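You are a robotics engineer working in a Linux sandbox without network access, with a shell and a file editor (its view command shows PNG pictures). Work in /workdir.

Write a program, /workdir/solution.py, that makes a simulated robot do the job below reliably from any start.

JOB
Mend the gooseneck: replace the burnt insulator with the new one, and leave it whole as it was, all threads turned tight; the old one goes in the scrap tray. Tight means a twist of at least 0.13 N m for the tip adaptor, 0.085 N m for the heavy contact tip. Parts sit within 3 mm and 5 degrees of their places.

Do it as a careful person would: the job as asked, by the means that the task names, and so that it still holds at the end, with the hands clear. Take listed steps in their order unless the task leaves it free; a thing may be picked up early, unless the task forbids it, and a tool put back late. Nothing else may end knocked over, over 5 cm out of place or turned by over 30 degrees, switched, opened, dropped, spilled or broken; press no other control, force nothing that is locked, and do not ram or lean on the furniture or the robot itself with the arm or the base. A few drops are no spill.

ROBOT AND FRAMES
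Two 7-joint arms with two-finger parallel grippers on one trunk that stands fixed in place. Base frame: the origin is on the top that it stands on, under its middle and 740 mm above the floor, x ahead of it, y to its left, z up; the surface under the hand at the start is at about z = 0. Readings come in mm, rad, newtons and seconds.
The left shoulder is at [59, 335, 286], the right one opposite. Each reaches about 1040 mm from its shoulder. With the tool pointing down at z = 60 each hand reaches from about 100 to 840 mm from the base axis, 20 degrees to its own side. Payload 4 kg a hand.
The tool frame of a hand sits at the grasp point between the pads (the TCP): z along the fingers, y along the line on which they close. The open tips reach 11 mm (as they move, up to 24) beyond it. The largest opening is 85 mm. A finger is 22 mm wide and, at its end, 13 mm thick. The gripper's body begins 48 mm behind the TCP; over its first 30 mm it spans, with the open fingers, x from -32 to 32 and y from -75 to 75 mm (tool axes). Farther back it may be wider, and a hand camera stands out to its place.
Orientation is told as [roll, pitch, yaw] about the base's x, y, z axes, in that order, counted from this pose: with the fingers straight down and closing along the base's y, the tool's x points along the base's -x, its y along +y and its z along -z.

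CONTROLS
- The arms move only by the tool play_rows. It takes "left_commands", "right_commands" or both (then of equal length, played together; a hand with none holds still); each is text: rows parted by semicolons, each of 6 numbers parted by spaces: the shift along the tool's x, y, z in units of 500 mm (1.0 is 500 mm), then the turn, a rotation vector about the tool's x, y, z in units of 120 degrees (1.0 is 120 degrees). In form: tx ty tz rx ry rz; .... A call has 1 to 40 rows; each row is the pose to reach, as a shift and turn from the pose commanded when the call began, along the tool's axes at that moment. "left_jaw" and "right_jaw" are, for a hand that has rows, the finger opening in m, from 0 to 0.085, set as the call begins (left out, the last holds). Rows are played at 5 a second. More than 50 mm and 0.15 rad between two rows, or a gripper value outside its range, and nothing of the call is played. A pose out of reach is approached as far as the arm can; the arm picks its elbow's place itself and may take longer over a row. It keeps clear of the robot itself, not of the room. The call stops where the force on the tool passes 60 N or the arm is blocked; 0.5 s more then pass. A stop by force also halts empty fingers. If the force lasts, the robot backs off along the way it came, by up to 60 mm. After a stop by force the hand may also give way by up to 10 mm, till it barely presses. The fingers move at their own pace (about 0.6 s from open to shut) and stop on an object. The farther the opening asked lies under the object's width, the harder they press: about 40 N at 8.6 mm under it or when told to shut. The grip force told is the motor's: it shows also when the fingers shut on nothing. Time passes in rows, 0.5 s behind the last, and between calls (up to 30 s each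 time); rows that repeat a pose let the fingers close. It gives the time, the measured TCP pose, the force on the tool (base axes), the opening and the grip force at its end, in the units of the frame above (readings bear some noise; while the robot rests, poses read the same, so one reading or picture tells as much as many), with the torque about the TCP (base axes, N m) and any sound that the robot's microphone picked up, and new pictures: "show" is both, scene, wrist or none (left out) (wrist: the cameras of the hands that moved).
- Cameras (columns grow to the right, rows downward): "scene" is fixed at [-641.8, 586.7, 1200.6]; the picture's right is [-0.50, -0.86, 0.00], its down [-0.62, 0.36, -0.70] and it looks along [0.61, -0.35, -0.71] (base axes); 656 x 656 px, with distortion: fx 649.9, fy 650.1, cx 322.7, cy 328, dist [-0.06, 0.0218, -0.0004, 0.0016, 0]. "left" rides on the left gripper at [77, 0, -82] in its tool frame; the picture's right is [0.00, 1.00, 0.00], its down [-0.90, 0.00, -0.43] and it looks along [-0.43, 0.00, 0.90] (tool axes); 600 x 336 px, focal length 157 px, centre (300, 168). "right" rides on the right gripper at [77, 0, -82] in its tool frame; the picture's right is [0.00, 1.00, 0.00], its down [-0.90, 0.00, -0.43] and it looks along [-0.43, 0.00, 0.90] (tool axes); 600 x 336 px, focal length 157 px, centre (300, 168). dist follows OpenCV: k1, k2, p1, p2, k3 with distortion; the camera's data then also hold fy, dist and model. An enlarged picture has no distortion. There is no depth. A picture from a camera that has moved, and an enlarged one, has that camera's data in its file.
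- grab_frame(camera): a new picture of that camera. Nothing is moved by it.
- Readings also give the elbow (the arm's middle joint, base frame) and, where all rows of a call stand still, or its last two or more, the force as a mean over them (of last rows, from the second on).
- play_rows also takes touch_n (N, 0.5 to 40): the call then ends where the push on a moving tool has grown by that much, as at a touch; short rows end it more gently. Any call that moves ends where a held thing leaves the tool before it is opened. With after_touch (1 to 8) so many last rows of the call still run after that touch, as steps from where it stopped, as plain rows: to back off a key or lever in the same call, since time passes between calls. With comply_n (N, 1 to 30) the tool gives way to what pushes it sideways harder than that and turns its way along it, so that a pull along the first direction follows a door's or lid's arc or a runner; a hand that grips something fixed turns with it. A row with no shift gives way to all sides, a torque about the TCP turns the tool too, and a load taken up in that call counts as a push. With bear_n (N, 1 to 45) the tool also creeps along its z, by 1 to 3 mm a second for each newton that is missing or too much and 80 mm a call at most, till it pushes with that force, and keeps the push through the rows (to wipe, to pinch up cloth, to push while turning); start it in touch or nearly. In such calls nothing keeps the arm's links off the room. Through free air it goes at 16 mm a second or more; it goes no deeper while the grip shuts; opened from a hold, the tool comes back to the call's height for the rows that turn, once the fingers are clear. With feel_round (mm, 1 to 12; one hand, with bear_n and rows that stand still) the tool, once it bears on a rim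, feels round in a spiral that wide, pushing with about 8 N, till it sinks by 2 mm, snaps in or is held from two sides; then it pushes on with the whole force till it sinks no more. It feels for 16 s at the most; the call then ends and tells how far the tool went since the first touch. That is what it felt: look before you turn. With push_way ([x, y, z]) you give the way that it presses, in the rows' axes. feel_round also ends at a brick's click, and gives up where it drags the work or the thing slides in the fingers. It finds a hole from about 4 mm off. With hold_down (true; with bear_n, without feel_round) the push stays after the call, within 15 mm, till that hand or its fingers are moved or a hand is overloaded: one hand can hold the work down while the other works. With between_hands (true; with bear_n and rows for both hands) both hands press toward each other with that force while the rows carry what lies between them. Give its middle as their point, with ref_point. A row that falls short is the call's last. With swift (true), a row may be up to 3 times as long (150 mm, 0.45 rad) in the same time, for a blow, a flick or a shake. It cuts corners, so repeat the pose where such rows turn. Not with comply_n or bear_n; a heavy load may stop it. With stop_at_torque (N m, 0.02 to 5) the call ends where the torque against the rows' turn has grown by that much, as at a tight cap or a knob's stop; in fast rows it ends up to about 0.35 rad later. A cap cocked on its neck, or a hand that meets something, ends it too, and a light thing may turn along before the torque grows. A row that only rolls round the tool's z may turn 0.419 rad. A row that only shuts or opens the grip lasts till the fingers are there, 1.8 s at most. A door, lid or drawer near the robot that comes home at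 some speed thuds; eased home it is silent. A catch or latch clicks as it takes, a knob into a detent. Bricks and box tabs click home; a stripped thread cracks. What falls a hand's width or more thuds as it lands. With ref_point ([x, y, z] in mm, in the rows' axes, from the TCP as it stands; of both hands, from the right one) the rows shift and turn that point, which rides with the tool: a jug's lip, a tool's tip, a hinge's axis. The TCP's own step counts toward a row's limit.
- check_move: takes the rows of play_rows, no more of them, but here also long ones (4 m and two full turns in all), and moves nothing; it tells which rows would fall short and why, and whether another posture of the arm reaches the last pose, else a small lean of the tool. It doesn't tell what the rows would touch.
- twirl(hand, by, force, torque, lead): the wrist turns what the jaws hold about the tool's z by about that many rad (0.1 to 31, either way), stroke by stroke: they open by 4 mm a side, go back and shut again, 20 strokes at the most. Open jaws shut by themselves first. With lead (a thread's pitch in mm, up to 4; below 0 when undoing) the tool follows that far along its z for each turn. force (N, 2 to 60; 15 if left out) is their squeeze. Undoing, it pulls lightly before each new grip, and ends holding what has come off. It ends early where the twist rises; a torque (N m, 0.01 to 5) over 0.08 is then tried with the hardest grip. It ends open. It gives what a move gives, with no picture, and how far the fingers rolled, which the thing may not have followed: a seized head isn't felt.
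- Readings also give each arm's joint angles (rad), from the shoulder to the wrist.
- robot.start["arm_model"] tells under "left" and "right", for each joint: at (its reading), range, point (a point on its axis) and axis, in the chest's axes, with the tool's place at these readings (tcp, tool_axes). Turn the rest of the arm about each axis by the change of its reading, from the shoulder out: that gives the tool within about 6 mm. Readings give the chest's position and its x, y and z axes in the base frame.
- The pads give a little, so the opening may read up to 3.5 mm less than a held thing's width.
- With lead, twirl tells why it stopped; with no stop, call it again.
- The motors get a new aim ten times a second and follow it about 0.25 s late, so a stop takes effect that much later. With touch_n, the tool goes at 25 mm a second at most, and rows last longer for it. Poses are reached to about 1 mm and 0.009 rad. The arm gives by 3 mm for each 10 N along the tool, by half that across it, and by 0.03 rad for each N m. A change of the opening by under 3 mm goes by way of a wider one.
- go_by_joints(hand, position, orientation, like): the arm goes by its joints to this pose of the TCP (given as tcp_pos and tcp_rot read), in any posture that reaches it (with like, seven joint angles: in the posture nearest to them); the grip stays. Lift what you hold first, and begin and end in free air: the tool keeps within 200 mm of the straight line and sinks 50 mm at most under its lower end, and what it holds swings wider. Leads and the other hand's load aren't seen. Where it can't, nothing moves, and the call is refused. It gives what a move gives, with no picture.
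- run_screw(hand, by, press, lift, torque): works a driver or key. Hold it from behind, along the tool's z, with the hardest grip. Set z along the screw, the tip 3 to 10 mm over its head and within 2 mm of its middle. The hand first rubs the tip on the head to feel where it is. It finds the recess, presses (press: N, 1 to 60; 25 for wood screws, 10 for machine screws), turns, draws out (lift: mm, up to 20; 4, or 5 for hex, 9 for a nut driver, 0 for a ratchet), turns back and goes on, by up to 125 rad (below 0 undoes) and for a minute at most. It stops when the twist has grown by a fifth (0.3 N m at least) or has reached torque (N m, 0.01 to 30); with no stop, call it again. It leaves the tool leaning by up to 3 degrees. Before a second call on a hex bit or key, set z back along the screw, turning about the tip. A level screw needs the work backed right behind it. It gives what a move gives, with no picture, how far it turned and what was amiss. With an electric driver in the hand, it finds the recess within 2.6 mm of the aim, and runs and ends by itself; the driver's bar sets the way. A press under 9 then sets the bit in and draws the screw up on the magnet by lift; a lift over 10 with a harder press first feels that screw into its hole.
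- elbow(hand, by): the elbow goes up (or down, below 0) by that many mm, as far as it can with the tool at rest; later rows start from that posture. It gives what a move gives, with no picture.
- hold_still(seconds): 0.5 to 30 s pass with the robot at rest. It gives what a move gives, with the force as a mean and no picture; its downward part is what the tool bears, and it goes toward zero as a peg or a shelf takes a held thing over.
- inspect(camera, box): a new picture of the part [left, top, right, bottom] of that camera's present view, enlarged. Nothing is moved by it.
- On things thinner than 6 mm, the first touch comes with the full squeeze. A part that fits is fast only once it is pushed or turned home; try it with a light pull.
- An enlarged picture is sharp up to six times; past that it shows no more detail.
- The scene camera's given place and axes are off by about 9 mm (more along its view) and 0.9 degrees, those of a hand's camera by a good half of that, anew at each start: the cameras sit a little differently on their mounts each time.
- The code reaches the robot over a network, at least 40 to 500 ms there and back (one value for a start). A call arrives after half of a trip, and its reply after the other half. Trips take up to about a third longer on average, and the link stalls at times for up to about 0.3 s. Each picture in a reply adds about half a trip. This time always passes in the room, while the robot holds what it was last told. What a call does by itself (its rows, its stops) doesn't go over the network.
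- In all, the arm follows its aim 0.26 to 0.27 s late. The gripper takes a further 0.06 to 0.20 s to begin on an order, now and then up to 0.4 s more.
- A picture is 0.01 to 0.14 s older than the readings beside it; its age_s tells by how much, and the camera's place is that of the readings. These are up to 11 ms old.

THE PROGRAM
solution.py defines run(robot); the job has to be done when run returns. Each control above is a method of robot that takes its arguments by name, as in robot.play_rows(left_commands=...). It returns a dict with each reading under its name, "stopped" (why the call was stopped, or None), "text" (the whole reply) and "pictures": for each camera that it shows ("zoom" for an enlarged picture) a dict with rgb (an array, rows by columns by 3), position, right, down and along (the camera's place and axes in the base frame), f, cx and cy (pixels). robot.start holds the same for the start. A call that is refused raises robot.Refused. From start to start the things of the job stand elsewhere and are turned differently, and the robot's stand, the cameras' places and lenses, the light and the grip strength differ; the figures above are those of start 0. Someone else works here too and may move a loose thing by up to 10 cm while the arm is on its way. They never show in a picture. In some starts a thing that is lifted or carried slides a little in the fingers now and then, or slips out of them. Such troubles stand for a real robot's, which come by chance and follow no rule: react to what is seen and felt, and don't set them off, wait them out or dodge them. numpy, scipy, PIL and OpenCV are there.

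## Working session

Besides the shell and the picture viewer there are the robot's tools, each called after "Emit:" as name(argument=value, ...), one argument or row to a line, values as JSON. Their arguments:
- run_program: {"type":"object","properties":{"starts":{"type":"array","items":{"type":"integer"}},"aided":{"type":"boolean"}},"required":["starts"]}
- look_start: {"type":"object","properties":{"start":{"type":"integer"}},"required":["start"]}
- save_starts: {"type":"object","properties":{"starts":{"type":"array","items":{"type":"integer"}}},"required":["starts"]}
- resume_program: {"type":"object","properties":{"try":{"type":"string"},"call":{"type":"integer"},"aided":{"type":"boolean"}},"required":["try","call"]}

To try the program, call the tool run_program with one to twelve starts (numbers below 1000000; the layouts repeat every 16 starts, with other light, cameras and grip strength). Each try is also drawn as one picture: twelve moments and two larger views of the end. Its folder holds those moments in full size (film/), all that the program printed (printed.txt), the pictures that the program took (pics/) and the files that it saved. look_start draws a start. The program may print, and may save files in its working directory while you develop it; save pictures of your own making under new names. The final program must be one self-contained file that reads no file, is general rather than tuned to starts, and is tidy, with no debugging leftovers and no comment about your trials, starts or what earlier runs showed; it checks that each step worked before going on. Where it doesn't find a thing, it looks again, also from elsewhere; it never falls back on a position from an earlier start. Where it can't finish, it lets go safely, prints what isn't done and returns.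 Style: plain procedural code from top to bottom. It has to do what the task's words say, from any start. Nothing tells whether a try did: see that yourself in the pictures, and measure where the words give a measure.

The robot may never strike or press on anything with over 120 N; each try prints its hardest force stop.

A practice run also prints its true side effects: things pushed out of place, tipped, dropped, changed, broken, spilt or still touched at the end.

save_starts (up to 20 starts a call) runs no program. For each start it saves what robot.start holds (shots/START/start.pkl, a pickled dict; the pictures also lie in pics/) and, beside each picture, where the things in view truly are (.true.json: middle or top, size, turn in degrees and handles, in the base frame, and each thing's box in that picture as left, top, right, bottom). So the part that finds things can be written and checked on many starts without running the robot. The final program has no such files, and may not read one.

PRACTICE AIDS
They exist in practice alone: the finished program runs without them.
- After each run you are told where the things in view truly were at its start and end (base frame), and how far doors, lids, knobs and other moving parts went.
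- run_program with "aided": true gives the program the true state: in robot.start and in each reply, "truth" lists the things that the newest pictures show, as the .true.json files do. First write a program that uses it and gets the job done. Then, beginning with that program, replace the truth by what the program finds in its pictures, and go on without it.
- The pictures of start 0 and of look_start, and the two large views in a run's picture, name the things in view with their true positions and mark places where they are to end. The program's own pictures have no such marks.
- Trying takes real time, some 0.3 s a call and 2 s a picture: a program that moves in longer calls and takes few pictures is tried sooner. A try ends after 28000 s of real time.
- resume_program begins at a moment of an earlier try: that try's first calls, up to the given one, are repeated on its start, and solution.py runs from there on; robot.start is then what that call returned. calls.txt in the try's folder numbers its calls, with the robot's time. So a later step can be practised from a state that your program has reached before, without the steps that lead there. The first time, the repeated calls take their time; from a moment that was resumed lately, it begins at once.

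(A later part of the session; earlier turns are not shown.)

Emit:
run_program(
  starts=[1,3,5,6,7,9,10,13],
  aided=true,
)

```text
start 1: the program ran to its end; ended at 763 s after 1039 calls; force stops 0; side effects: tr guard on the floor; picture: runs/032_start1/film.png
truly, at the start (base frame, mm): insulator middle [190.0, -135.0, 8.0], turned 34.0 degrees; push-on nozzle middle [108.0, -205.0, 165.0], turned 90.0 degrees; scrap top [72.0, 135.0, 4.0], turned 103.0 degrees; inlet guide middle [198.0, 75.0, 20.0], turned 88.0 degrees
truly, at the end (base frame, mm): insulator middle [190.0, -135.0, 8.0], turned 34.0 degrees; gas diffuser middle [108.0, -205.0, 162.0], turned 90.0 degrees; tip adaptor middle [108.0, -205.0, 150.0], turned 90.0 degrees; heavy contact tip middle [108.0, -205.0, 182.0], turned 90.0 degrees; push-on nozzle middle [-75.0, -154.0, 40.0], turned 90.0 degrees; burnt insulator middle [108.0, -205.0, 133.0], turned 90.0 degrees; scrap top [72.0, 135.0, 4.0], turned 103.0 degrees; scrap tray middle [72.0, 135.0, 13.0], turned 103.0 degrees; inlet guide middle [198.0, 75.0, 20.0], turned 88.0 degrees
Setback: the guard slipped out of the fingers
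Setback: the guard is not to be seen
Setback: the guard is not to be seen
Setback: the guard is not to be seen
Setback: the guard is not to be seen
Setback: the guard is not to be seen
Setback: the guard is not to be seen
Not done: take off the spatter guard; loosen the tip adaptor; unscrew the adaptor with diffuser and tip; put the burnt insulator in the scrap tray; put on the new insulator; set in the adaptor with diffuser and tip; turn the threads tight; put on the spatter guard; push on the nozzle.

start 3: the program ran to its end; ended at 1040 s after 635 calls; force stops 0; side effects: none; picture: runs/032_start3/film.png
truly, at the start (base frame, mm): insulator middle [286.0, 198.0, 8.0], turned 152.0 degrees; heavy contact tip middle [210.0, 292.0, 182.0], turned -135.0 degrees; push-on nozzle middle [210.0, 292.0, 165.0], turned -135.0 degrees; scrap top [173.0, 74.0, 4.0], turned -122.0 degrees; grooved drive roll middle [274.0, 2.0, 10.0], turned -141.0 degrees; leaflet middle [565.0, 223.0, 133.0], turned -150.0 degrees
truly, at the end (base frame, mm): insulator middle [210.0, 292.0, 133.0], turned 78.0 degrees; spatter guard middle [210.0, 292.0, 178.0], turned -126.0 degrees; heavy contact tip middle [210.0, 292.0, 182.0], turned -144.0 degrees; push-on nozzle middle [210.0, 292.0, 165.0], turned 8.0 degrees; burnt insulator middle [172.0, 71.0, 12.0], turned -139.0 degrees; scrap top [173.0, 74.0, 4.0], turned -122.0 degrees
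Setback: the new insulator slipped out of the fingers
Setback: the contact tip is not between the fingers
Setback: the contact tip is not between the fingers
Setback: the contact tip is not between the fingers
Setback: the contact tip is not between the fingers
Setback: the contact tip is not between the fingers
The gooseneck is mended.

start 5: the program ran to its end; ended at 715 s after 726 calls; force stops 0; side effects: none; picture: runs/032_start5/film.png
truly, at the start (base frame, mm): insulator middle [306.0, -204.0, 8.0], turned -3.0 degrees; heavy contact tip middle [203.0, -285.0, 182.0], turned -45.0 degrees; push-on nozzle middle [203.0, -285.0, 165.0], turned -45.0 degrees; scrap top [518.0, -395.0, 4.0], turned -16.0 degrees; leaflet middle [371.0, 20.0, 133.0], turned -40.0 degrees; inlet guide middle [337.0, -547.0, 20.0], turned -47.0 degrees; scrap tray middle [518.0, -395.0, 13.0], turned -16.0 degrees; grooved drive roll middle [493.0, -221.0, 10.0], turned -51.0 degrees
truly, at the end (base frame, mm): insulator middle [203.0, -285.0, 133.0], turned 3.0 degrees; gas diffuser middle [203.0, -285.0, 162.0], turned -51.0 degrees; spatter guard middle [203.0, -285.0, 178.0], turned -65.0 degrees; tip adaptor middle [203.0, -285.0, 150.0], turned -51.0 degrees; heavy contact tip middle [203.0, -285.0, 182.0], turned -72.0 degrees; push-on nozzle middle [203.0, -285.0, 165.0], turned -45.0 degrees; burnt insulator middle [516.0, -396.0, 12.0], turned -54.0 degrees; scrap top [518.0, -395.0, 4.0], turned -16.0 degrees
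Setback: the burnt insulator slipped out of the fingers
Setback: the burnt insulator is not to be seen
Setback: the left hand does not get to the tray
The gooseneck is mended.

start 6: the program ran to its end; ended at 799 s after 479 calls; force stops 0; side effects: none; picture: runs/032_start6/film.png
truly, at the start (base frame, mm): insulator middle [28.0, -184.0, 8.0], turned -139.0 degrees; push-on nozzle middle [108.0, -205.0, 165.0], turned 90.0 degrees; scrap top [86.0, 143.0, 4.0], turned 86.0 degrees
truly, at the end (base frame, mm): spatter guard middle [108.0, -205.0, 178.0], turned 82.0 degrees; heavy contact tip middle [108.0, -205.0, 182.0], turned 101.0 degrees; push-on nozzle middle [108.0, -205.0, 165.0], turned 52.0 degrees; burnt insulator middle [85.0, 147.0, 12.0], turned 32.0 degrees; scrap top [86.0, 143.0, 4.0], turned 86.0 degrees; inlet guide middle [198.0, 75.0, 20.0], turned 88.0 degrees; scrap tray middle [86.0, 143.0, 13.0], turned 86.0 degrees
Setback: the nozzle slipped out of the fingers
The gooseneck is mended.

start 7: the program ran to its end; ended at 641 s after 519 calls; force stops 0; side effects: none; picture: runs/032_start7/film.png
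truly, at the start (base frame, mm): insulator middle [226.0, -198.0, 8.0], turned 55.0 degrees; heavy contact tip middle [203.0, -285.0, 182.0], turned -45.0 degrees; push-on nozzle middle [203.0, -285.0, 165.0], turned -45.0 degrees; scrap top [420.0, -362.0, 4.0], turned -15.0 degrees; leaflet middle [306.0, 50.0, 133.0], turned -39.0 degrees; grooved drive roll middle [493.0, -221.0, 10.0], turned -51.0 degrees; inlet guide middle [337.0, -547.0, 20.0], turned -47.0 degrees; scrap tray middle [420.0, -362.0, 13.0], turned -15.0 degrees
truly, at the end (base frame, mm): spatter guard middle [203.0, -285.0, 178.0], turned -43.0 degrees; heavy contact tip middle [203.0, -285.0, 182.0], turned -92.0 degrees; push-on nozzle middle [203.0, -285.0, 165.0], turned -59.0 degrees; burnt insulator middle [422.0, -364.0, 12.0], turned -14.0 degrees; scrap top [420.0, -362.0, 4.0], turned -15.0 degrees; leaflet middle [306.0, 50.0, 133.0], turned -39.0 degrees
Setback: the nozzle slipped out of the fingers
Setback: the new insulator stood in the way of the nozzle
Setback: the guard slipped out of the fingers
The gooseneck is mended.

start 9: the program ran to its end; ended at 575 s after 328 calls; force stops 0; side effects: none; picture: runs/032_start9/film.png
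truly, at the start (base frame, mm): insulator middle [64.0, -121.0, 8.0], turned -170.0 degrees; push-on nozzle middle [158.0, -155.0, 165.0], turned 90.0 degrees; scrap top [96.0, 177.0, 4.0], turned 56.0 degrees; inlet guide middle [248.0, 125.0, 20.0], turned 88.0 degrees
truly, at the end (base frame, mm): spatter guard middle [157.0, -155.0, 178.0], turned 91.0 degrees; heavy contact tip middle [158.0, -155.0, 182.0], turned -34.0 degrees; push-on nozzle middle [158.0, -155.0, 165.0], turned 91.0 degrees; burnt insulator middle [98.0, 174.0, 12.0], turned 152.0 degrees; scrap top [96.0, 177.0, 4.0], turned 56.0 degrees; scrap tray middle [96.0, 177.0, 13.0], turned 56.0 degrees; inlet guide middle [248.0, 125.0, 20.0], turned 88.0 degrees
Setback: the head slipped out of the fingers
Setback: the fingers met something beside the nozzle
The gooseneck is mended.

start 10: the program ran to its end; ended at 506 s after 299 calls; force stops 0; side effects: none; picture: runs/032_start10/film.png
truly, at the start (base frame, mm): insulator middle [31.0, 159.0, 8.0], turned -153.0 degrees; heavy contact tip middle [210.0, 292.0, 182.0], turned -135.0 degrees; push-on nozzle middle [210.0, 292.0, 165.0], turned -135.0 degrees; scrap top [142.0, 45.0, 4.0], turned -135.0 degrees; leaflet middle [555.0, 228.0, 133.0], turned -142.0 degrees; grooved drive roll middle [274.0, 2.0, 10.0], turned -141.0 degrees; scrap tray middle [142.0, 45.0, 13.0], turned -135.0 degrees
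truly, at the end (base frame, mm): spatter guard middle [210.0, 292.0, 178.0], turned -146.0 degrees; heavy contact tip middle [210.0, 292.0, 182.0], turned -160.0 degrees; push-on nozzle middle [210.0, 292.0, 165.0], turned -147.0 degrees; burnt insulator middle [140.0, 42.0, 12.0], turned -134.0 degrees; scrap top [142.0, 45.0, 4.0], turned -135.0 degrees
Setback: the nozzle slipped out of the fingers
The gooseneck is mended.

start 13: the program ran to its end; ended at 526 s after 629 calls; force stops 0; side effects: none; picture: runs/032_start13/film.png
truly, at the start (base frame, mm): insulator middle [241.0, -220.0, 8.0], turned 135.0 degrees; heavy contact tip middle [203.0, -285.0, 182.0], turned -45.0 degrees; push-on nozzle middle [203.0, -285.0, 165.0], turned -45.0 degrees; scrap top [424.0, -359.0, 4.0], turned -40.0 degrees; leaflet middle [251.0, 27.0, 133.0], turned -42.0 degrees; inlet guide middle [337.0, -547.0, 20.0], turned -47.0 degrees; grooved drive roll middle [493.0, -221.0, 10.0], turned -51.0 degrees; scrap tray middle [424.0, -359.0, 13.0], turned -40.0 degrees
truly, at the end (base frame, mm): insulator middle [241.0, -220.0, 8.0], turned 135.0 degrees; gas diffuser middle [94.0, -281.0, 9.0], turned -118.0 degrees; spatter guard middle [369.0, -236.0, 7.0], turned -169.0 degrees; tip adaptor middle [83.0, -276.0, 10.0], turned -118.0 degrees; heavy contact tip middle [112.0, -291.0, 9.0], turned -118.0 degrees; push-on nozzle middle [183.0, -105.0, 40.0], turned 157.0 degrees; burnt insulator middle [203.0, -285.0, 133.0], turned -45.0 degrees; scrap top [424.0, -359.0, 4.0], turned -40.0 degrees; leaflet middle [251.0, 27.0, 133.0], turned -42.0 degrees
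Setback: the head slipped out of the fingers
Setback: no hand can get at the head
Setback: no hand can get at the head
Setback: no hand can get at the head
Setback: no hand can get at the head
Setback: no hand can get at the head
Setback: no hand can get at the head
Not done: unscrew the adaptor with diffuser and tip; put the burnt insulator in the scrap tray; put on the new insulator; set in the adaptor with diffuser and tip; turn the threads tight; put on the spatter guard; push on the nozzle.
```

```bash
cd /workdir && grep -v "\. check" runs/032_start3/log.txt | awk '/> put_on head/{p=1} p' | head -90 | sed -E 's/ +/ /g' | cut -c1-200
```

```text
 541.1 #307 > put_on head
 541.1 #307 > grab head right
 543.2 #308 . r [209.3 290.4 205.5] [ 0. 0.01 -2.14] F [-0.1, -0.2, -0.6] Mz 0.01 w 36.4 e-125 {'hand': 'right', 'by': 87.13141148361117} ['right hand out of reach, approached as far as the arm can: r
 550.0 #313 . r [107.4 131.8 124.6] [ 0. 0. -1.67] F [0.1, 0.3, -0.3] Mz 0.04 w 33.8 e-146 {'right_jaw': 0.0334} 
 550.0 #313 = go right [5] 55 33.4 -> [108.25 129.25 69.5 4.62 0. ]
 550.0 #314 = refine _ head _ [2] 1.0 -> 0.63 mid [108. 129.25 52.5 ] [0. 0.] T([108.0, 130.0, 52.0] tilt 0 yaw -95.0 @314)
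 552.2 #316 . r [107.4 131.8 124.5] [ 0. 0. -1.67] F [-0.4, 0.1, 0.8] Mz 0.0 w 33.8 e-145 
 553.5 #317 . r [108.2 128.1 124.4] [ 0. 0. -1.67] F [-0.5, -1.3, 0.1] Mz 0.0 w 33.8 e-145 
 557.2 #318 . r [108.4 125.9 69.5] [ 0. -0. -1.67] F [-0.5, 0.6, -0.9] Mz 0.02 w 33.8 e-129 {'touch_n': 3} 
 557.2 #318 = lower right [108. 129.25 69.5 4.62 0. ] 0 4 -> 0.0
 558.7 #319 . r [108.4 126.5 70.3] [ 0. 0. -1.67] F [-1.1, 0.3, 0.5] Mz 0.02 w 11.8 e-133 {'right_jaw': 0.0} 
 560.6 #320 . r [108.5 126.7 103.9] [ 0. 0. -1.67] F [0.7, 0.0, -0.5] Mz 0.02 w 11.8 e-132 
 562.8 #321 . r [108.3 126.2 103.8] [ 0. -0. -1.67] F [0.6, 0.4, -0.9] Mz 0.0 w 11.8 e-48 {'hand': 'right', 'by': 33.57529319001367} 
 566.5 #323 . r [210. 288.3 242.4] [ 0. -0. -1.8] F [-0.4, -0.4, -0.9] Mz 0.03 w 11.8 e-102 
 566.5 #323 = go right [9] 35 -> [209.71 289.04 204.8 4.48 0. ]
 567.8 #324 . r [210.3 290.3 241.5] [ 0. -0. -1.8] F [0.8, -0.1, -1.0] Mz 0.01 w 11.8 e-93 
 572.0 #325 . r [209.3 289.2 203.9] [ 0. -0. -1.8] F [0.9, 0.1, 0.7] Mz -0.01 w 11.8 e-109 {'touch_n': 3} ['TOUCH']
 572.0 #325 = lower right [209.71 289.04 204.8 4.48 0. ] 3 2.5 -> -0.9
 572.0 #325 > release right [210.32 291.67 134.5 0. 0. ]
 573.5 #326 . r [208.5 289.9 203.9] [ 0. -0. -1.8] F [-1.0, 0.1, -0.1] Mz 0.02 w 33.7 e-107 {'right_jaw': 0.0334} 
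 575.4 #327 . r [208. 289.3 259.2] [ 0. -0. -1.8] F [-0.6, 0.4, 0.7] Mz -0.02 w 33.7 e-90 
 575.4 #328 = refine _ head _ [1] 1.0 -> 0.62 mid [210.32 291.67 185.5 ] [0. 0.] T([210.0, 292.0, 186.0] tilt 0 yaw -103.0 @328)
 575.4 #328 > screw_in_head
 578.6 #329 . r [208.2 289.3 259.1] [ 0. -0. -1.8] F [0.2, 1.4, -0.6] Mz -0.01 w 33.7 e-29 {'hand': 'right', 'by': 40.480433194594866} 
 580.7 #331 . r [208.1 291.6 257.8] [ 0. -0. -1.8] F [-1.0, 0.2, -0.5] Mz 0.0 w 33.7 e-33 {'right_jaw': 0.0334} 
 580.7 #331 = go right [3] 55 33.4 -> [210.32 291.67 202.5 4.48 0. ]
 580.7 #332 = refine _ head _ [1] 1.0 -> 0.63 mid [210.32 291.67 185.75] [0. 0.] T([210.0, 292.0, 186.0] tilt 0 yaw -103.0 @332)
 583.1 #334 . r [210.9 291.5 257.5] [ 0. -0. -1.8] F [0.1, 1.3, -0.5] Mz 0.01 w 33.7 e-30 
 586.9 #335 . r [211.4 291.7 204. ] [ 0. -0. -1.8] F [0.1, 0.1, 0.5] Mz -0.03 w 33.7 e-93 {'touch_n': 3} 
 586.9 #335 = lower right [210.32 291.67 202.75 4.48 0. ] 0 4 -> 1.2
 589.8 #336 . r [212.2 291.7 203.8] [ 0. 0. -0.75] F [0.1, 1.2, -0.2] Mz -0.01 w 25.4 e-89 {'right_jaw': 0.026} 
 591.3 #337 . r [211.2 290.9 203.5] [-0. 0. -0.75] F [-1.6, -1.3, 0.3] Mz -0.02 w 11.8 e-89 {'right_jaw': 0.0} 
 595.6 #338 . r [209.1 290.9 203.2] [ 0. -0. -2.22] F [-1.8, -2.0, 1.1] Mz 0.0 w 11.8 e-137 {'stop_at_torque': 0.1} ['right hand out of reach, approached as far as the arm can: row 12 (row 12: joint 7
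 596.6 #339 . r [209.1 290.8 203.2] [ 0. 0. -2.22] F [-0.7, 0.0, -0.5] Mz 0.01 w 11.8 e-138 ['right hand out of reach, approached as far as the arm can: row 1 (row 1: joint 7 at its end (1 is at the s
 597.8 #340 . r [209. 290.7 203.2] [ 0. 0. -2.22] F [1.4, 1.8, 1.1] Mz -0.01 w 11.8 e-137 ['right hand out of reach, approached as far as the arm can: row 1 (row 1: joint 7 at its end (1 is at the sho
 598.8 #341 . r [209. 290.7 203.1] [ 0. 0. -2.22] F [1.6, 1.6, 2.2] Mz 0.02 w 11.8 e-140 ['right hand out of reach, approached as far as the arm can: row 1 (row 1: joint 7 at its end (1 is at the shou
 600.0 #342 . r [208.8 290.7 203.1] [ 0.01 0.01 -2.22] F [4.8, 3.2, 0.7] Mz 0.03 w 11.8 e-141 ['right hand out of reach, approached as far as the arm can: row 1 (row 1: joint 7 at its end (1 is at the
 601.0 #343 . r [208.8 290.6 203.1] [ 0.01 0.01 -2.22] F [6.0, 5.6, 0.6] Mz 0.04 w 11.8 e-141 ['right hand out of reach, approached as far as the arm can: row 1 (row 1: joint 7 at its end (1 is at the
 602.1 #344 . r [208.7 290.7 203.1] [ 0.01 0.01 -2.23] F [6.5, 3.5, -0.4] Mz 0.01 w 11.8 e-141 ['right hand out of reach, approached as far as the arm can: row 1 (row 1: joint 7 at its end (1 is at th
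 603.2 #345 . r [208.7 290.6 203.1] [ 0.01 0.01 -2.23] F [8.6, 5.8, 1.6] Mz 0.03 w 11.8 e-140 ['right hand out of reach, approached as far as the arm can: row 1 (row 1: joint 7 at its end (1 is at the
 604.3 #346 . r [208.6 290.6 203.1] [ 0.01 0.02 -2.23] F [9.7, 7.8, 2.6] Mz 0.05 w 11.8 e-142 ['right hand out of reach, approached as far as the arm can: row 1 (row 1: joint 7 at its end (1 is at the
 605.4 #347 . r [208.4 290.5 203.2] [ 0.01 0.02 -2.24] F [11.5, 8.1, 2.1] Mz 0.03 w 11.8 e-141 ['right hand out of reach, approached as far as the arm can: row 1 (row 1: joint 7 at its end (1 is at th
 606.5 #348 . r [208.3 290.4 203.1] [ 0.01 0.03 -2.24] F [13.2, 9.8, 1.8] Mz -0.01 w 11.8 e-146 ['right hand out of reach, approached as far as the arm can: row 1 (row 1: joint 7 at its end (1 is at t
 607.6 #349 . r [208.2 290.4 203.1] [ 0.01 0.03 -2.24] F [15.5, 11.6, 2.5] Mz -0.03 w 11.8 e-147 ['right hand out of reach, approached as far as the arm can: row 1 (row 1: joint 7 at its end (1 is at 
 608.7 #350 . r [208.2 290.3 203.1] [ 0.01 0.03 -2.24] F [17.0, 14.0, 1.3] Mz -0.01 w 11.8 e-145 ['right hand out of reach, approached as far as the arm can: row 1 (row 1: joint 7 at its end (1 is at 
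 609.8 #351 . r [208.2 290.3 203.1] [ 0.01 0.03 -2.24] F [17.5, 13.5, 1.8] Mz -0.02 w 11.8 e-144 ['right hand out of reach, approached as far as the arm can: row 1 (row 1: joint 7 at its end (1 is at 
 611.0 #352 . r [208. 290. 203.1] [ 0.01 0.04 -2.25] F [19.9, 14.2, 2.2] Mz 0.0 w 11.8 e-148 ['right hand out of reach, approached as far as the arm can: row 1 (row 1: joint 7 at its end (1 is at the 
 612.1 #353 . r [208. 290. 203.1] [ 0.01 0.04 -2.25] F [19.0, 15.0, 2.9] Mz 0.05 w 11.8 e-149 ['right hand out of reach, approached as far as the arm can: row 1 (row 1: joint 7 at its end (1 is at the
 613.2 #354 . r [207.9 290. 203.1] [ 0.01 0.04 -2.25] F [19.7, 14.3, 2.8] Mz -0.01 w 11.8 e-149 ['right hand out of reach, approached as far as the arm can: row 1 (row 1: joint 7 at its end (1 is at t
 614.4 #355 . r [207.9 290. 203.1] [ 0.01 0.04 -2.25] F [19.1, 13.7, 2.1] Mz 0.0 w 11.8 e-148 ['right hand out of reach, approached as far as the arm can: row 1 (row 1: joint 7 at its end (1 is at the
 615.5 #356 . r [207.8 289.8 203.1] [ 0.01 0.05 -2.25] F [19.9, 16.9, 3.1] Mz 0.01 w 11.8 e-154 ['right hand out of reach, approached as far as the arm can: row 1 (row 1: joint 7 at its end (1 is at t
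 616.5 #357 . r [207.8 289.8 203.1] [ 0.01 0.05 -2.26] F [19.0, 16.6, 2.8] Mz -0.03 w 11.8 e-154 ['right hand out of reach, approached as far as the arm can: row 1 (row 1: joint 7 at its end (1 is at 
 617.6 #358 . r [207.8 289.8 203.1] [ 0.01 0.05 -2.26] F [20.5, 17.8, 3.1] Mz -0.03 w 11.8 e-154 ['right hand out of reach, approached as far as the arm can: row 1 (row 1: joint 7 at its end (1 is at 
 618.8 #359 . r [207.8 289.8 203.1] [ 0.01 0.05 -2.26] F [20.6, 17.7, 3.0] Mz -0.02 w 11.8 e-154 ['right hand out of reach, approached as far as the arm can: row 1 (row 1: joint 7 at its end (1 is at 
 619.9 #360 . r [207.8 289.8 203.1] [ 0.01 0.05 -2.26] F [19.4, 16.8, 2.4] Mz -0.02 w 11.8 e-154 ['right hand out of reach, approached as far as the arm can: row 1 (row 1: joint 7 at its end (1 is at 
 621.0 #361 . r [207.8 289.7 203.1] [ 0.01 0.05 -2.26] F [19.4, 17.4, 2.8] Mz 0.02 w 11.8 e-154 ['right hand out of reach, approached as far as the arm can: row 1 (row 1: joint 7 at its end (1 is at t
 622.1 #362 . r [207.8 289.7 203.1] [ 0.01 0.05 -2.26] F [20.4, 17.2, 2.7] Mz 0.03 w 11.8 e-154 ['right hand out of reach, approached as far as the arm can: row 1 (row 1: joint 7 at its end (1 is at t
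 622.1 #362 = tighten right -> False
 625.2 #363 . r [204.2 284.7 200.5] [-0.02 -0.02 -1.22] F [15.2, -0.1, 0.2] Mz -0.13 w 27.2 e-141 {'right_jaw': 0.026} 
 626.5 #364 . r [211.5 287.1 200.9] [-0. -0.02 -1.22] F [25.6, 10.2, 0.0] Mz -0.07 w 12.2 e-142 {'right_jaw': 0.0} 
 629.0 #365 . r [206.5 287.7 200.7] [ 0.01 -0.01 -2.22] F [21.5, 13.6, 0.2] Mz -0.02 w 12.2 e-141 {'stop_at_torque': 0.1} ['right hand out of reach, approached as far as the arm can: row 8 (row 8: joi
 630.1 #366 . r [206.4 287.7 200.7] [ 0.01 -0.01 -2.22] F [23.1, 14.9, 0.0] Mz -0.01 w 12.2 e-144 ['right hand out of reach, approached as far as the arm can: row 1 (row 1: joint 7 at its end (1 is at
 631.2 #367 . r [206.3 287.6 200.7] [ 0.01 -0. -2.23] F [25.1, 15.5, 0.5] Mz 0.0 w 12.2 e-143 ['right hand out of reach, approached as far as the arm can: row 1 (row 1: joint 7 at its end (1 is at the
 632.4 #368 . r [206.1 287.4 200.7] [ 0.01 0. -2.23] F [25.4, 14.7, 0.8] Mz -0.01 w 12.2 e-141 ['right hand out of reach, approached as far as the arm can: row 1 (row 1: joint 7 at its end (1 is at th
 633.5 #369 . r [206. 287.4 200.6] [ 0.01 0.01 -2.23] F [25.9, 13.8, 0.9] Mz -0.05 w 12.2 e-145 ['right hand out of reach, approached as far as the arm can: row 1 (row 1: joint 7 at its end (1 is at t
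 634.6 #370 . r [205.9 287.6 200.6] [ 0.01 0.01 -2.24] F [26.4, 13.3, 0.8] Mz -0.04 w 12.2 e-148 ['right hand out of reach, approached as far as the arm can: row 1 (row 1: joint 7 at its end (1 is at 
 635.7 #371 . r [205.9 287.5 200.6] [ 0.01 0.01 -2.24] F [26.7, 12.5, 2.6] Mz -0.08 w 12.2 e-146 ['right hand out of reach, approached as far as the arm can: row 1 (row 1: joint 7 at its end (1 is at 
 636.8 #372 . r [205.8 287.5 200.6] [ 0.01 0.01 -2.24] F [26.0, 12.9, 2.6] Mz -0.03 w 12.2 e-149 ['right hand out of reach, approached as far as the arm can: row 1 (row 1: joint 7 at its end (1 is at 
 637.9 #373 . r [205.7 287.4 200.5] [ 0.01 0.02 -2.24] F [28.2, 12.2, 2.2] Mz -0.01 w 12.2 e-151 ['right hand out of reach, approached as far as the arm can: row 1 (row 1: joint 7 at its end (1 is at 
 639.0 #374 . r [205.6 287.3 200.5] [ 0.01 0.02 -2.25] F [27.5, 12.8, 3.4] Mz -0.06 w 12.2 e-150 ['right hand out of reach, approached as far as the arm can: row 1 (row 1: joint 7 at its end (1 is at 
 640.1 #375 . r [205.5 287.3 200.5] [ 0.01 0.03 -2.25] F [28.7, 11.8, 3.6] Mz -0.08 w 12.2 e-152 ['right hand out of reach, approached as far as the arm can: row 1 (row 1: joint 7 at its end (1 is at 
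 641.2 #376 . r [205.5 287.3 200.5] [ 0.01 0.03 -2.25] F [28.0, 11.7, 3.6] Mz -0.05 w 12.2 e-152 ['right hand out of reach, approached as far as the arm can: row 1 (row 1: joint 7 at its end (1 is at 
 642.3 #377 . r [205.5 287.3 200.5] [ 0.01 0.03 -2.25] F [27.7, 11.5, 3.7] Mz -0.08 w 12.2 e-152 ['right hand out of reach, approached as far as the arm can: row 1 (row 1: joint 7 at its end (1 is at 
 643.4 #378 . r [205.5 287.3 200.5] [ 0.02 0.03 -2.25] F [28.1, 11.6, 1.9] Mz -0.06 w 12.2 e-152 ['right hand out of reach, approached as far as the arm can: row 1 (row 1: joint 7 at its end (1 is at 
 644.5 #379 . r [205.5 287.3 200.5] [ 0.02 0.03 -2.25] F [28.0, 11.5, 4.1] Mz -0.07 w 12.2 e-151 ['right hand out of reach, approached as far as the arm can: row 1 (row 1: joint 7 at its end (1 is at 
 645.6 #380 . r [205.5 287.3 200.5] [ 0.02 0.03 -2.25] F [28.8, 12.3, 3.9] Mz -0.1 w 12.2 e-153 ['right hand out of reach, approached as far as the arm can: row 1 (row 1: joint 7 at its end (1 is at t
 646.7 #381 . r [205.5 287.3 200.5] [ 0.02 0.03 -2.25] F [28.6, 12.4, 3.9] Mz -0.05 w 12.2 e-153 ['right hand out of reach, approached as far as the arm can: row 1 (row 1: joint 7 at its end (1 is at 
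 647.8 #382 . r [205.5 287.3 200.5] [ 0.02 0.03 -2.25] F [28.7, 11.4, 4.0] Mz -0.07 w 12.2 e-152 ['right hand out of reach, approached as far as the arm can: row 1 (row 1: joint 7 at its end (1 is at 
 648.9 #383 . r [205.5 287.2 200.5] [ 0.02 0.03 -2.25] F [28.4, 11.7, 4.4] Mz -0.1 w 12.2 e-152 ['right hand out of reach, approached as far as the arm can: row 1 (row 1: joint 7 at its end (1 is at t
 650.0 #384 . r [205.5 287.2 200.5] [ 0.02 0.03 -2.25] F [27.6, 11.2, 3.8] Mz -0.11 w 12.2 e-152 ['right hand out of reach, approached as far as the arm can: row 1 (row 1: joint 7 at its end (1 is at 
 651.1 #385 . r [205.4 287.2 200.5] [ 0.02 0.03 -2.25] F [27.7, 11.2, 2.7] Mz -0.08 w 12.2 e-152 ['right hand out of reach, approached as far as the arm can: row 1 (row 1: joint 7 at its end (1 is at 
 652.2 #386 . r [205.4 287.2 200.5] [ 0.02 0.03 -2.25] F [28.5, 11.3, 3.4] Mz -0.06 w 12.2 e-152 ["right hand out of reach, approached as far as the arm can: row 1 (row 1: the arm would meet the robot
 653.3 #387 . r [205.4 287.2 200.5] [ 0.02 0.03 -2.25] F [27.9, 11.8, 3.4] Mz -0.07 w 12.2 e-152 ['right hand out of reach, approached as far as the arm can: row 1 (row 1: joint 7 at its end (1 is at 
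 654.4 #388 . r [205.4 287.2 200.5] [ 0.02 0.03 -2.25] F [28.2, 11.2, 2.8] Mz -0.11 w 12.2 e-152 ['right hand out of reach, approached as far as the arm can: row 1 (row 1: joint 7 at its end (1 is at 
 655.5 #389 . r [205.4 287.2 200.5] [ 0.02 0.03 -2.25] F [27.6, 12.1, 4.1] Mz -0.11 w 12.2 e-152 ['right hand out of reach, approached as far as the arm can: row 1 (row 1: joint 7 at its end (1 is at 
 655.5 #389 = tighten right -> False
 658.2 #390 . r [178.4 280.5 196.1] [-0.06 -0.01 -1.17] F [-2.3, -1.6, 0.6] Mz -0.07 w 25.6 e-144 {'right_jaw': 0.026} ['the right upper arm leant on something, up to 18 N']
 659.7 #391 . r [188.4 283.8 197.4] [-0.05 -0.02 -1.18] F [12.2, 12.8, 0.2] Mz 0.19 w 0.0 e-141 {'right_jaw': 0.0} 
 659.7 #391 SETBACK the contact tip is not between the fingers
 659.7 #391 > back_off
```

```bash
cd /workdir && wc -l src/*.py && cat src/1_head.py && cat src/3_move.py
```

```text
  132 src/1_head.py
  298 src/2_see.py
  304 src/3_move.py
  635 src/4_job.py
 1369 total
"""Mends the gooseneck: swaps its burnt insulator for the new one.

One arm, the worker, takes off the nozzle and the spatter guard, unscrews the "head" (adaptor,
diffuser and contact tip in one piece), stands them on the bench, swaps the insulators and builds
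all up again. The other arm helps with what lies out of the worker's reach.

Lengths are in mm, angles in rad. A pose of a hand is [x, y, z, yaw, pitch] of its TCP.
A place of a part is [x, y, z, heading, lean]: the middle of its foot and the way its axis points.
A site of a large thing is [x, y, yaw].
"""
import re
from types import SimpleNamespace

import cv2
import numpy as np
from scipy.optimize import least_squares
from scipy.spatial.transform import Rotation

HANDS = ('left', 'right')
SHOULDER = {'left': np.array([60.0, 330.0, 286.0]), 'right': np.array([60.0, -330.0, 286.0])}
OUTWARD = {'left': 1, 'right': -1}
TURN = 2 * np.pi
HEX = TURN / 6
DOWN = np.diag([-1.0, 1.0, -1.0])
UP = np.array([0.0, 0.0, 1.0])
X, Y, Z, YAW, PITCH = np.eye(5)
ROLLS = np.arange(0.35, TURN - 0.3, 0.35)  # yaws that the wrist allows, from the arm's bearing
FINE_ROLLS = np.arange(0.35, TURN - 0.3, 0.175)
PITCHES = (0, -0.3, 0.3, -0.45, 0.45, -0.6, 0.6)

LEAD = 1.25  # of the adaptor's thread
THREAD = 4.5  # how far the head sinks as it is screwed in
SLIDE = 20  # how far a carried part is allowed for to hang lower than it was gripped
SPACING = 130  # between parts on the bench, so that the hand fits between them
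TIGHT = 0.19  # N m on the tip, which passes through both threads
FLANK = 1.7  # the width of the lying nozzle's flanks, which mirror the bench
SURE = 0.4  # the least likeness at which a part counts as seen on the gooseneck

# Ranges of log(red/green), log(blue/green) and log(brightness), counted from the bench's wood.
COLOURS = {
    'wood': ((-0.06, 0.07), (-0.14, 0.10), (-1.0, 0.6)),
    'plate': ((-0.30, -0.13), (0.26, 0.47), (-2.0, -0.45)),
    'blue': ((-0.80, -0.22), (0.50, 1.20), (-1.3, 0.4)),
    'yellow': ((-0.05, 0.22), (-1.60, -0.25), (-1.3, 0.7)),
    'white': ((-0.22, -0.05), (0.10, 0.36), (-0.4, 1.3)),
    'steel': ((-0.35, -0.02), (0.10, 0.50), (-0.6, 1.5)),
    'red': ((0.22, 1.60), (-0.05, 0.50), (-1.9, 0.6)),
    'green': ((-0.90, -0.20), (-0.25, 0.19), (-1.7, 0.6)),
    'copper': ((0.15, 0.80), (-0.50, 0.08), (-1.5, 0.9)),
    'burnt': ((-0.10, 0.35), (-0.45, 0.40), (-2.5, -0.4)),
}

# shape: stretches (from height, radius, to height, radius, colour) along the axis; bore: radius
# of the opening on top; home: height of the foot on the gooseneck; draw: how far it is lifted to
# come off; grip: height of the TCP over the foot, and width: between the pads there; waist: the
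# height at which it is gripped when it lies; sure: the least likeness at which it counts as seen
# on the bench.
PARTS = {
    'nozzle': SimpleNamespace(
        shape=[(0, 14, 62, 14, 'steel'), (62, 14, 80, 11.5, 'steel')],
        bore=9, home=125, draw=120, grip=48, width=27.7, waist=42, sure=0.57),
    'guard': SimpleNamespace(
        shape=[(0, 10.3, 14, 10.3, 'green')],
        bore=7.7, home=171, draw=50, grip=26.5, width=20.2, waist=7, sure=0.5),
    'head': SimpleNamespace(
        shape=[(12, 9, 23, 9, 'yellow'), (23, 9.2, 41, 9.2, 'white'),
               (41, 6.5, 58, 6.5, 'copper'), (58, 5.8, 72.5, 3.5, 'copper')],
        bore=0, home=130, draw=35, grip=69.5, width=12.5, waist=31, sure=0.4),
    'burnt insulator': SimpleNamespace(
        shape=[(0, 10.5, 16, 10.5, 'burnt')],
        bore=0, home=125, draw=35, grip=26.5, width=20.7, waist=8, sure=0.5),
    'new insulator': SimpleNamespace(
        shape=[(0, 10.5, 16, 10.5, 'red')],
        bore=7.5, home=125, draw=35, grip=26.5, width=20.7, waist=8, sure=0.5),
}

CELL = 5
GRID = np.stack(np.meshgrid(np.arange(-400, 900, CELL), np.arange(-800, 800, CELL),
                            indexing='ij'), -1).astype(float)

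S = SimpleNamespace()  # what is known of the robot and the bench; filled by begin()


class Setback(Exception):
    """A try that failed and may be made again."""


def unit(vectors):
    return vectors / (np.linalg.norm(vectors, axis=-1, keepdims=True) + 1e-9)


def toward(angle):
    return np.array([np.cos(angle), np.sin(angle), 0.0])


def apart(points, point):
    """Distance as seen from above."""
    return np.linalg.norm(points[..., :2] - point[:2], axis=-1)


def lattice(*ranges):
    """All combinations of the given values, one to a row."""
    return np.stack(np.meshgrid(*ranges, indexing='ij'), -1).reshape(-1, len(ranges)).astype(float)


def border(left, right, half_width, z, count=9):
    """Points round a rectangle."""
    return np.vstack([lattice(np.linspace(left, right, count), [-half_width, half_width], [z]),
                      lattice([left, right], np.linspace(-half_width, half_width, count), [z])])


def placed(points, site):
    """Points given in the frame of a thing at that site, in the base frame."""
    return Rotation.from_euler('z', site[2]).apply(points) + [site[0], site[1], 0]


def within(points, site, left, right, half_width):
    """Whether the points lie over that rectangle of a thing."""
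    offsets = points[..., :2] - site[:2]
    along, across = offsets @ toward(site[2])[:2], offsets @ toward(site[2] + np.pi / 2)[:2]
    return (left < along) & (along < right) & (np.abs(across) < half_width)


def other(hand):
    return HANDS[hand == 'left']


def call(name, **arguments):
    reply = getattr(S.robot, name)(**arguments)
    S.read.update(reply)
    return reply


# ---------------------------------------------------------------- moving an arm

def frame(pose):
    return Rotation.from_euler('ZY', pose[3:5]).as_matrix() @ DOWN


def fingers(yaw, pitch):
    """The way in which the fingers point."""
    return frame([0, 0, 0, yaw, pitch])[:, 2]


def tool(hand):
    """Measured place and axes of the TCP."""
    axes = Rotation.from_euler('xyz', S.read[hand + '_tcp_rot']).as_matrix() @ DOWN
    return np.array(S.read[hand + '_tcp_pos'], float), axes


def bearing(hand, point):
    return np.arctan2(point[1] - SHOULDER[hand][1], point[0] - SHOULDER[hand][0])


def pose_at(hand, point, yaw, pitch=0.0):
    """A pose whose yaw is wound as the wrist has to take it."""
    return np.r_[point[:3], bearing(hand, point) + (yaw - bearing(hand, point)) % TURN, pitch]


def take_measured_aim(hand):
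    position, axes = tool(hand)
    yaw = np.arctan2(-axes[0, 1], axes[1, 1])
    S.aim[hand] = pose_at(hand, position, yaw, np.arctan2(-axes[:, 2] @ toward(yaw), -axes[2, 2]))
    S.axes[hand] = axes


def rows_along(start, way, step, turn=0.14):
    rows = []
    for end in way:
        change = end - start
        count = int(np.ceil(max(np.linalg.norm(change[:3]) / step, np.linalg.norm(change[3:]) / turn, 1e-9)))
        rows += [start + change * (index + 1) / count for index in range(count)]
        start = end
    return rows


def commands(hand, rows):
    lines, last = [], np.zeros(3)
    for row in rows:
        turn = Rotation.from_matrix(S.axes[hand].T @ frame(row)).as_rotvec()
        if np.linalg.norm(turn - last) > np.pi:
            turn -= TURN * unit(turn)
        last = turn
        shift = (row[:3] - S.aim[hand][:3]) @ S.axes[hand]
        lines.append(' '.join('%.6f' % value for value in np.r_[shift / 500, turn / (TURN / 3)]))
    return {hand + '_commands': '; '.join(lines)}


def play(hand, way, step=40, jaw=None, **options):
    """Moves through these poses. Tells whether the move ended early."""
    if jaw is not None:
        options[hand + '_jaw'] = jaw / 1000
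    rows = rows_along(S.aim[hand], way, step)
    for first in range(0, len(rows), 40):
        batch, start = rows[first:first + 40], S.aim[hand]
        reply = call('play_rows', **commands(hand, batch), **options)
        stopped, short = reply['stopped'] or '', 'out of reach' in reply['text']
        if "row's line" in reply['text']:
            line = batch[-1] - start
            share = (tool(hand)[0] - start[:3]) @ line[:3] / (line[:3] @ line[:3] + 1e-9)
            S.aim[hand] = start + share * line
            S.axes[hand] = frame(S.aim[hand])
        elif stopped or short or 'bear_n' in options:
            take_measured_aim(hand)
        else:
            S.aim[hand], S.axes[hand] = batch[-1], frame(batch[-1])
            sag = tool(hand)[0][2] - batch[-1][2]
            settled = len(batch) > 1 and np.allclose(*batch[-2:]) and abs(reply[hand + '_force'][2]) < 3
            if settled and abs(sag) > 2.5:  # a push leaves the commanded pose deeper than it reads
                S.aim[hand] = batch[-1] + sag * Z
        if 'left the tool' in stopped and S.load[hand]:
            raise Setback('the %s slipped out of the fingers' % lose(hand))
        if 'limit' in stopped or 'blocked' in stopped:
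            raise Setback('the %s arm was held up' % hand)
        if stopped or short:
            return True
    return False


def shift(hand, change, step=40, **options):
    return play(hand, [S.aim[hand] + change], step, **options)


def set_jaw(hand, width):
    """Gives the opening that the fingers come to."""
    play(hand, [S.aim[hand]], jaw=width)
    return S.read[hand + '_grip_width']


def first_short_row(hand, rows):
    """Index of the first of these poses that the arm would not get to, or None."""
    text = call('check_move', **commands(hand, rows))['text']
    if 'every row is in reach' in text:
        return None
    row = re.search(r'row (\d+)', text)
    return int(row.group(1)) - 1 if row else 0


def lower(hand, goal, beyond, step):
    """Goes over the goal and straight down till something is touched. Gives the height left."""
    play(hand, [S.aim[hand] + (goal[:2] - tool(hand)[0][:2]) @ np.array([X, Y])] * 2)
    shift(hand, (goal[2] - beyond - S.aim[hand][2]) * Z, step, touch_n=3)
    return tool(hand)[0][2] - goal[2]


# ---------------------------------------------------------------- keeping clear

def balls(points, radius):
    return np.column_stack([points, np.full(len(points), radius)])


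def clutter():
    """Points on the rims of all that hides the bench and is none of the known things."""
    rim = GRID[(cv2.dilate(S.bare.astype(np.uint8), np.ones((3, 3))) > 0) & ~S.bare]
    unknown = ~within(rim, S.neck, -63, 137, 60) & (apart(rim, S.neck) < 700)
    unknown &= rim @ S.forward[:2] < S.front - 10
    if S.tray is not None:
        unknown &= ~within(rim, S.tray, -85, 85, 70)
    return np.vstack([np.insert(rim[unknown], 2, z, axis=1) for z in (12, 38)])


def obstacles(hand, target=None):
    """What is in a hand's way, as balls (x, y, z, radius), without what is right at the target."""
    plate = lattice(np.linspace(-42, 116, 14), np.linspace(-39, 39, 7), [7])
    block = lattice(np.linspace(36, 79, 5), np.linspace(-18, 18, 4), [34])
    neck = np.vstack([np.linspace([45, 0, 45], [0, 0, 95], 7), [[0, 0, 108]]])
    mast = lattice([0], [0], np.arange(20, 400, 20))
    column = np.linspace([1, 1, 0.1], [1, 1, 1], 10) * SHOULDER[other(hand)]
    things = [balls(placed(plate, S.neck), 7), balls(placed(block, S.neck), 9),
              balls(placed(neck, S.neck), 17), balls(mast, 27), balls(column, 36), balls(clutter(), 3)]
    if S.leaflet is not None:
        sheet = on_sheet(np.linspace(-215, 215, 19), np.linspace(5, 255, 12))
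        things.append(balls(placed(sheet, S.leaflet), 18))
    if S.tray is not None:
        things.append(balls(placed(border(-63, 63, 48, 21, 16), S.tray), 5))
    for name, place in S.place.items():
        if target is None or apart(place, target) > 5:
            heights = np.linspace(radius_of(name) / 2, length_of(name) - radius_of(name) / 2, 6)
            things.append(balls(point_on(place, heights[:, None]), radius_of(name)))
    things = np.vstack(things)
    return things if target is None or not on_neck(target) else things[apart(things, target) > 20]


def room(hand, poses, jaw, things):
    """The least distance from the hand, at any of these poses, to the things, bench and wall."""
    half = jaw / 2
    boxes = [((-20, -half - 35, -48), (20, half + 35, -14)), ((-34, -70, -85), (34, 70, -48)),
             ((-62, -46, -370), (45, 46, -70)), ((40, -22, -120), (108, 22, -72)),
             ((40, -50, -180), (103, 50, -140)), ((-11, -half - 14, -14), (11, half + 14, 24))]
    load = S.load[hand]
    if load:
        ends = np.array([load.foot, load.foot + length_of(load.name) * load.axis])
        girth = radius_of(load.name) * np.sqrt(np.maximum(1 - load.axis ** 2, 0))
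        boxes.append((ends.min(0) - girth, ends.max(0) + girth + SLIDE * UP))
    middle, size = np.mean(boxes, 1), np.ptp(boxes, axis=1) / 2
    least = np.inf
    for pose in poses:
        axes = frame(pose)
        near = things[np.linalg.norm(things[:, :3] - pose[:3] + 140 * axes[:, 2], axis=1) < 300]
        outside = np.abs(((near[:, :3] - pose[:3]) @ axes)[:, None] - middle) - size
        gaps = np.linalg.norm(np.maximum(outside, 0), axis=-1) - near[:, 3:]
        least = min(least, gaps.min(initial=np.inf))
        for normal, offset in ((UP, 0), (S.forward, S.wall)):
            gaps = pose[:3] @ normal - offset + middle @ (normal @ axes) - size @ np.abs(normal @ axes)
            least = min(least, gaps[:5].min())  # the fingertips may come down to the bench
        if least < 0:
            break
    return least


def in_reach(hand, pose):
    wrist = pose[:3] - 309 * frame(pose)[:, 2]
    roll = pose[3] - bearing(hand, wrist)
    return (250 < np.linalg.norm(wrist - SHOULDER[hand]) < 728 and apart(pose, SHOULDER[hand]) > 120
            and 0.3 < roll < TURN - 0.3)


def ranked(hand, poses, jaw, target=None):
    """Those of the poses that are in reach and have room above them, the handiest first, and of
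    those that are turned alike only the one with most room."""
    things, best = obstacles(hand, target), {}
    low, high = S.window if target is not None and on_neck(target) else (-np.inf, np.inf)
    for pose in poses:
        if in_reach(hand, pose) and low + 0.35 < pose[3] < high - 0.35:
            gap = min(room(hand, [pose + rise * Z for rise in (0, 20, 45)], jaw, things), 15)
            cost = 0.4 * abs(pose[3] - S.aim[hand][3]) + 6 * abs(pose[4]) - 0.2 * gap
            turn = tuple(pose[3:].round(2))
            if gap > 2 and (turn not in best or cost < best[turn][0] - 0.3):
                best[turn] = cost, pose
    return [pose for _, pose in sorted(best.values(), key=lambda pair: pair[0])]


def swing(hand, start, end, bulge):
    """Poses from start to end on an arc round the arm's base, bulging sideways by that angle."""
    ends = np.array([[apart(pose, SHOULDER[hand]), bearing(hand, pose), *pose[2:]] for pose in (start, end)])
    arc = np.linspace(*ends, len(rows_along(start, [end], 33)) + 1 + round(20 * abs(bulge)))
    arc += bulge * np.sin(np.linspace(0, np.pi, len(arc)))[:, None] * [0, 1, 0, 1, 0]
    return [np.r_[SHOULDER[hand][:2] + radius * toward(angle)[:2], rest] for radius, angle, *rest in arc]


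def route(hand, goal, end, jaw, things):
    """A clear way to the end pose, from which the hand can go on to the goal, or None."""
    start, checks = S.aim[hand], 0
    for bulge in (0, 0.3, -0.3):
        for height in (0, 110, 160, 210, 260, 295, 330, 370):
            arc = swing(hand, *(pose + max(height - pose[2], 0) * Z for pose in (start, end)), bulge)
            if height and height <= min(start[2], end[2]) or room(hand, arc, jaw, things) < 15:
                continue
            rows = rows_along(start, arc + [end], 40)
            rows = rows[:-1:len(rows) // 38 + 1] + [end, goal]
            short, checks = first_short_row(hand, rows), checks + 1
            if short is None:
                return arc + [end, end]
            if short >= len(rows) - 2 or checks == 4:
                return None
            if checks % 2 == 0:
                break
    return None


def raise_elbow(hand):
    """Brings the elbow back on top, as it may meet the wall when it swings out sideways."""
    position, axes = tool(hand)
    line = unit(position - 309 * axes[:, 2] - SHOULDER[hand])
    upper_arm = np.array(S.read[hand + '_elbow']) - SHOULDER[hand]
    out = upper_arm - (upper_arm @ line) * line
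    missing = np.linalg.norm(out) * np.linalg.norm(line[:2]) - out[2]
    if abs(out @ unit(np.cross(line, UP))) > 70:
        call('elbow', hand=hand, by=float(missing))


def travel(hand, goals, above=0, jaw=None):
    raise_elbow(hand)
    things, width = obstacles(hand), max(jaw or 0, S.read[hand + '_grip_width'])
    for goal in goals[:30]:
        way = abs(goal[3] - S.aim[hand][3]) < 4.7 and route(hand, goal, goal + above * Z, width, things)
        if way:
            S.resting[hand] = False
            if not play(hand, way, jaw=jaw):
                S.arrival[hand] = goal
                return goal
    return None


def retreat(hand):
    """Brings a low hand high up and to half its reach, from where it gets on most easily. It starts
    on the very line by which it came down, as that may be the only one clear of the robot itself."""
    if S.aim[hand][2] > 340:
        return False
    if apart(S.arrival[hand], S.aim[hand]) < 10:
        play(hand, [np.r_[S.arrival[hand][:2], S.aim[hand][2:]]])
    angle = bearing(hand, S.aim[hand])
    poses = [np.r_[SHOULDER[hand][:2] + 420 * toward(angle + turn)[:2], 360, yaw + turn, 0]
             for turn in (0.3 * OUTWARD[hand], 0) for yaw in (angle + np.pi, S.aim[hand][3])]
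    return travel(hand, poses) is not None


def go(hand, goals, above=0, jaw=None):
    """Brings the hand, clear of all things, that far above the first of the goals that it can get
    to. Gives that goal, or None."""
    if not goals:
        return None
    if not S.resting[other(hand)]:
        rest(other(hand))
    goal = travel(hand, goals, above, jaw)
    return travel(hand, goals, above, jaw) if goal is None and retreat(hand) else goal


def overhead(hand, point, height=290, roll=np.pi):
    """Poses high over the point, or as near to it as the arm gets, by preference at that roll."""
    angle = bearing(hand, point)
    radius = np.clip(apart(point, SHOULDER[hand]), 260, 650)
    spot = SHOULDER[hand][:2] + radius * toward(angle)[:2]
    return [np.r_[spot, height, angle + turn, 0] for turn in sorted(ROLLS, key=lambda turn: abs(turn - roll))]


def parking_pose(hand, turn, radius):
    angle = bearing(hand, S.neck) + OUTWARD[hand] * turn
    return np.r_[SHOULDER[hand][:2] + radius * toward(angle)[:2], 440, angle + np.pi, 0]


def rest(hand):
    """Draws the arm back out of the other one's way. The helper, whose base may be close to the
    gooseneck, goes on to lean away from it."""
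    retreat(hand)
    poses = [parking_pose(hand, 1.5, 230), parking_pose(hand, 2.7, 420)]
    if hand == S.worker or room(hand, poses, 85, obstacles(hand)) < 30:
        poses = [parking_pose(hand, 0, 230)]
    for pose in poses:
        call('go_by_joints', hand=hand, position=pose[:3].tolist(),
             orientation=[0, 0, (pose[3] + np.pi) % TURN - np.pi],
             like=[OUTWARD[hand] * (np.pi - pose[3]), 0, 0, 1.4, 0, 1.76, 0])
    take_measured_aim(hand)
    S.resting[hand] = True
```

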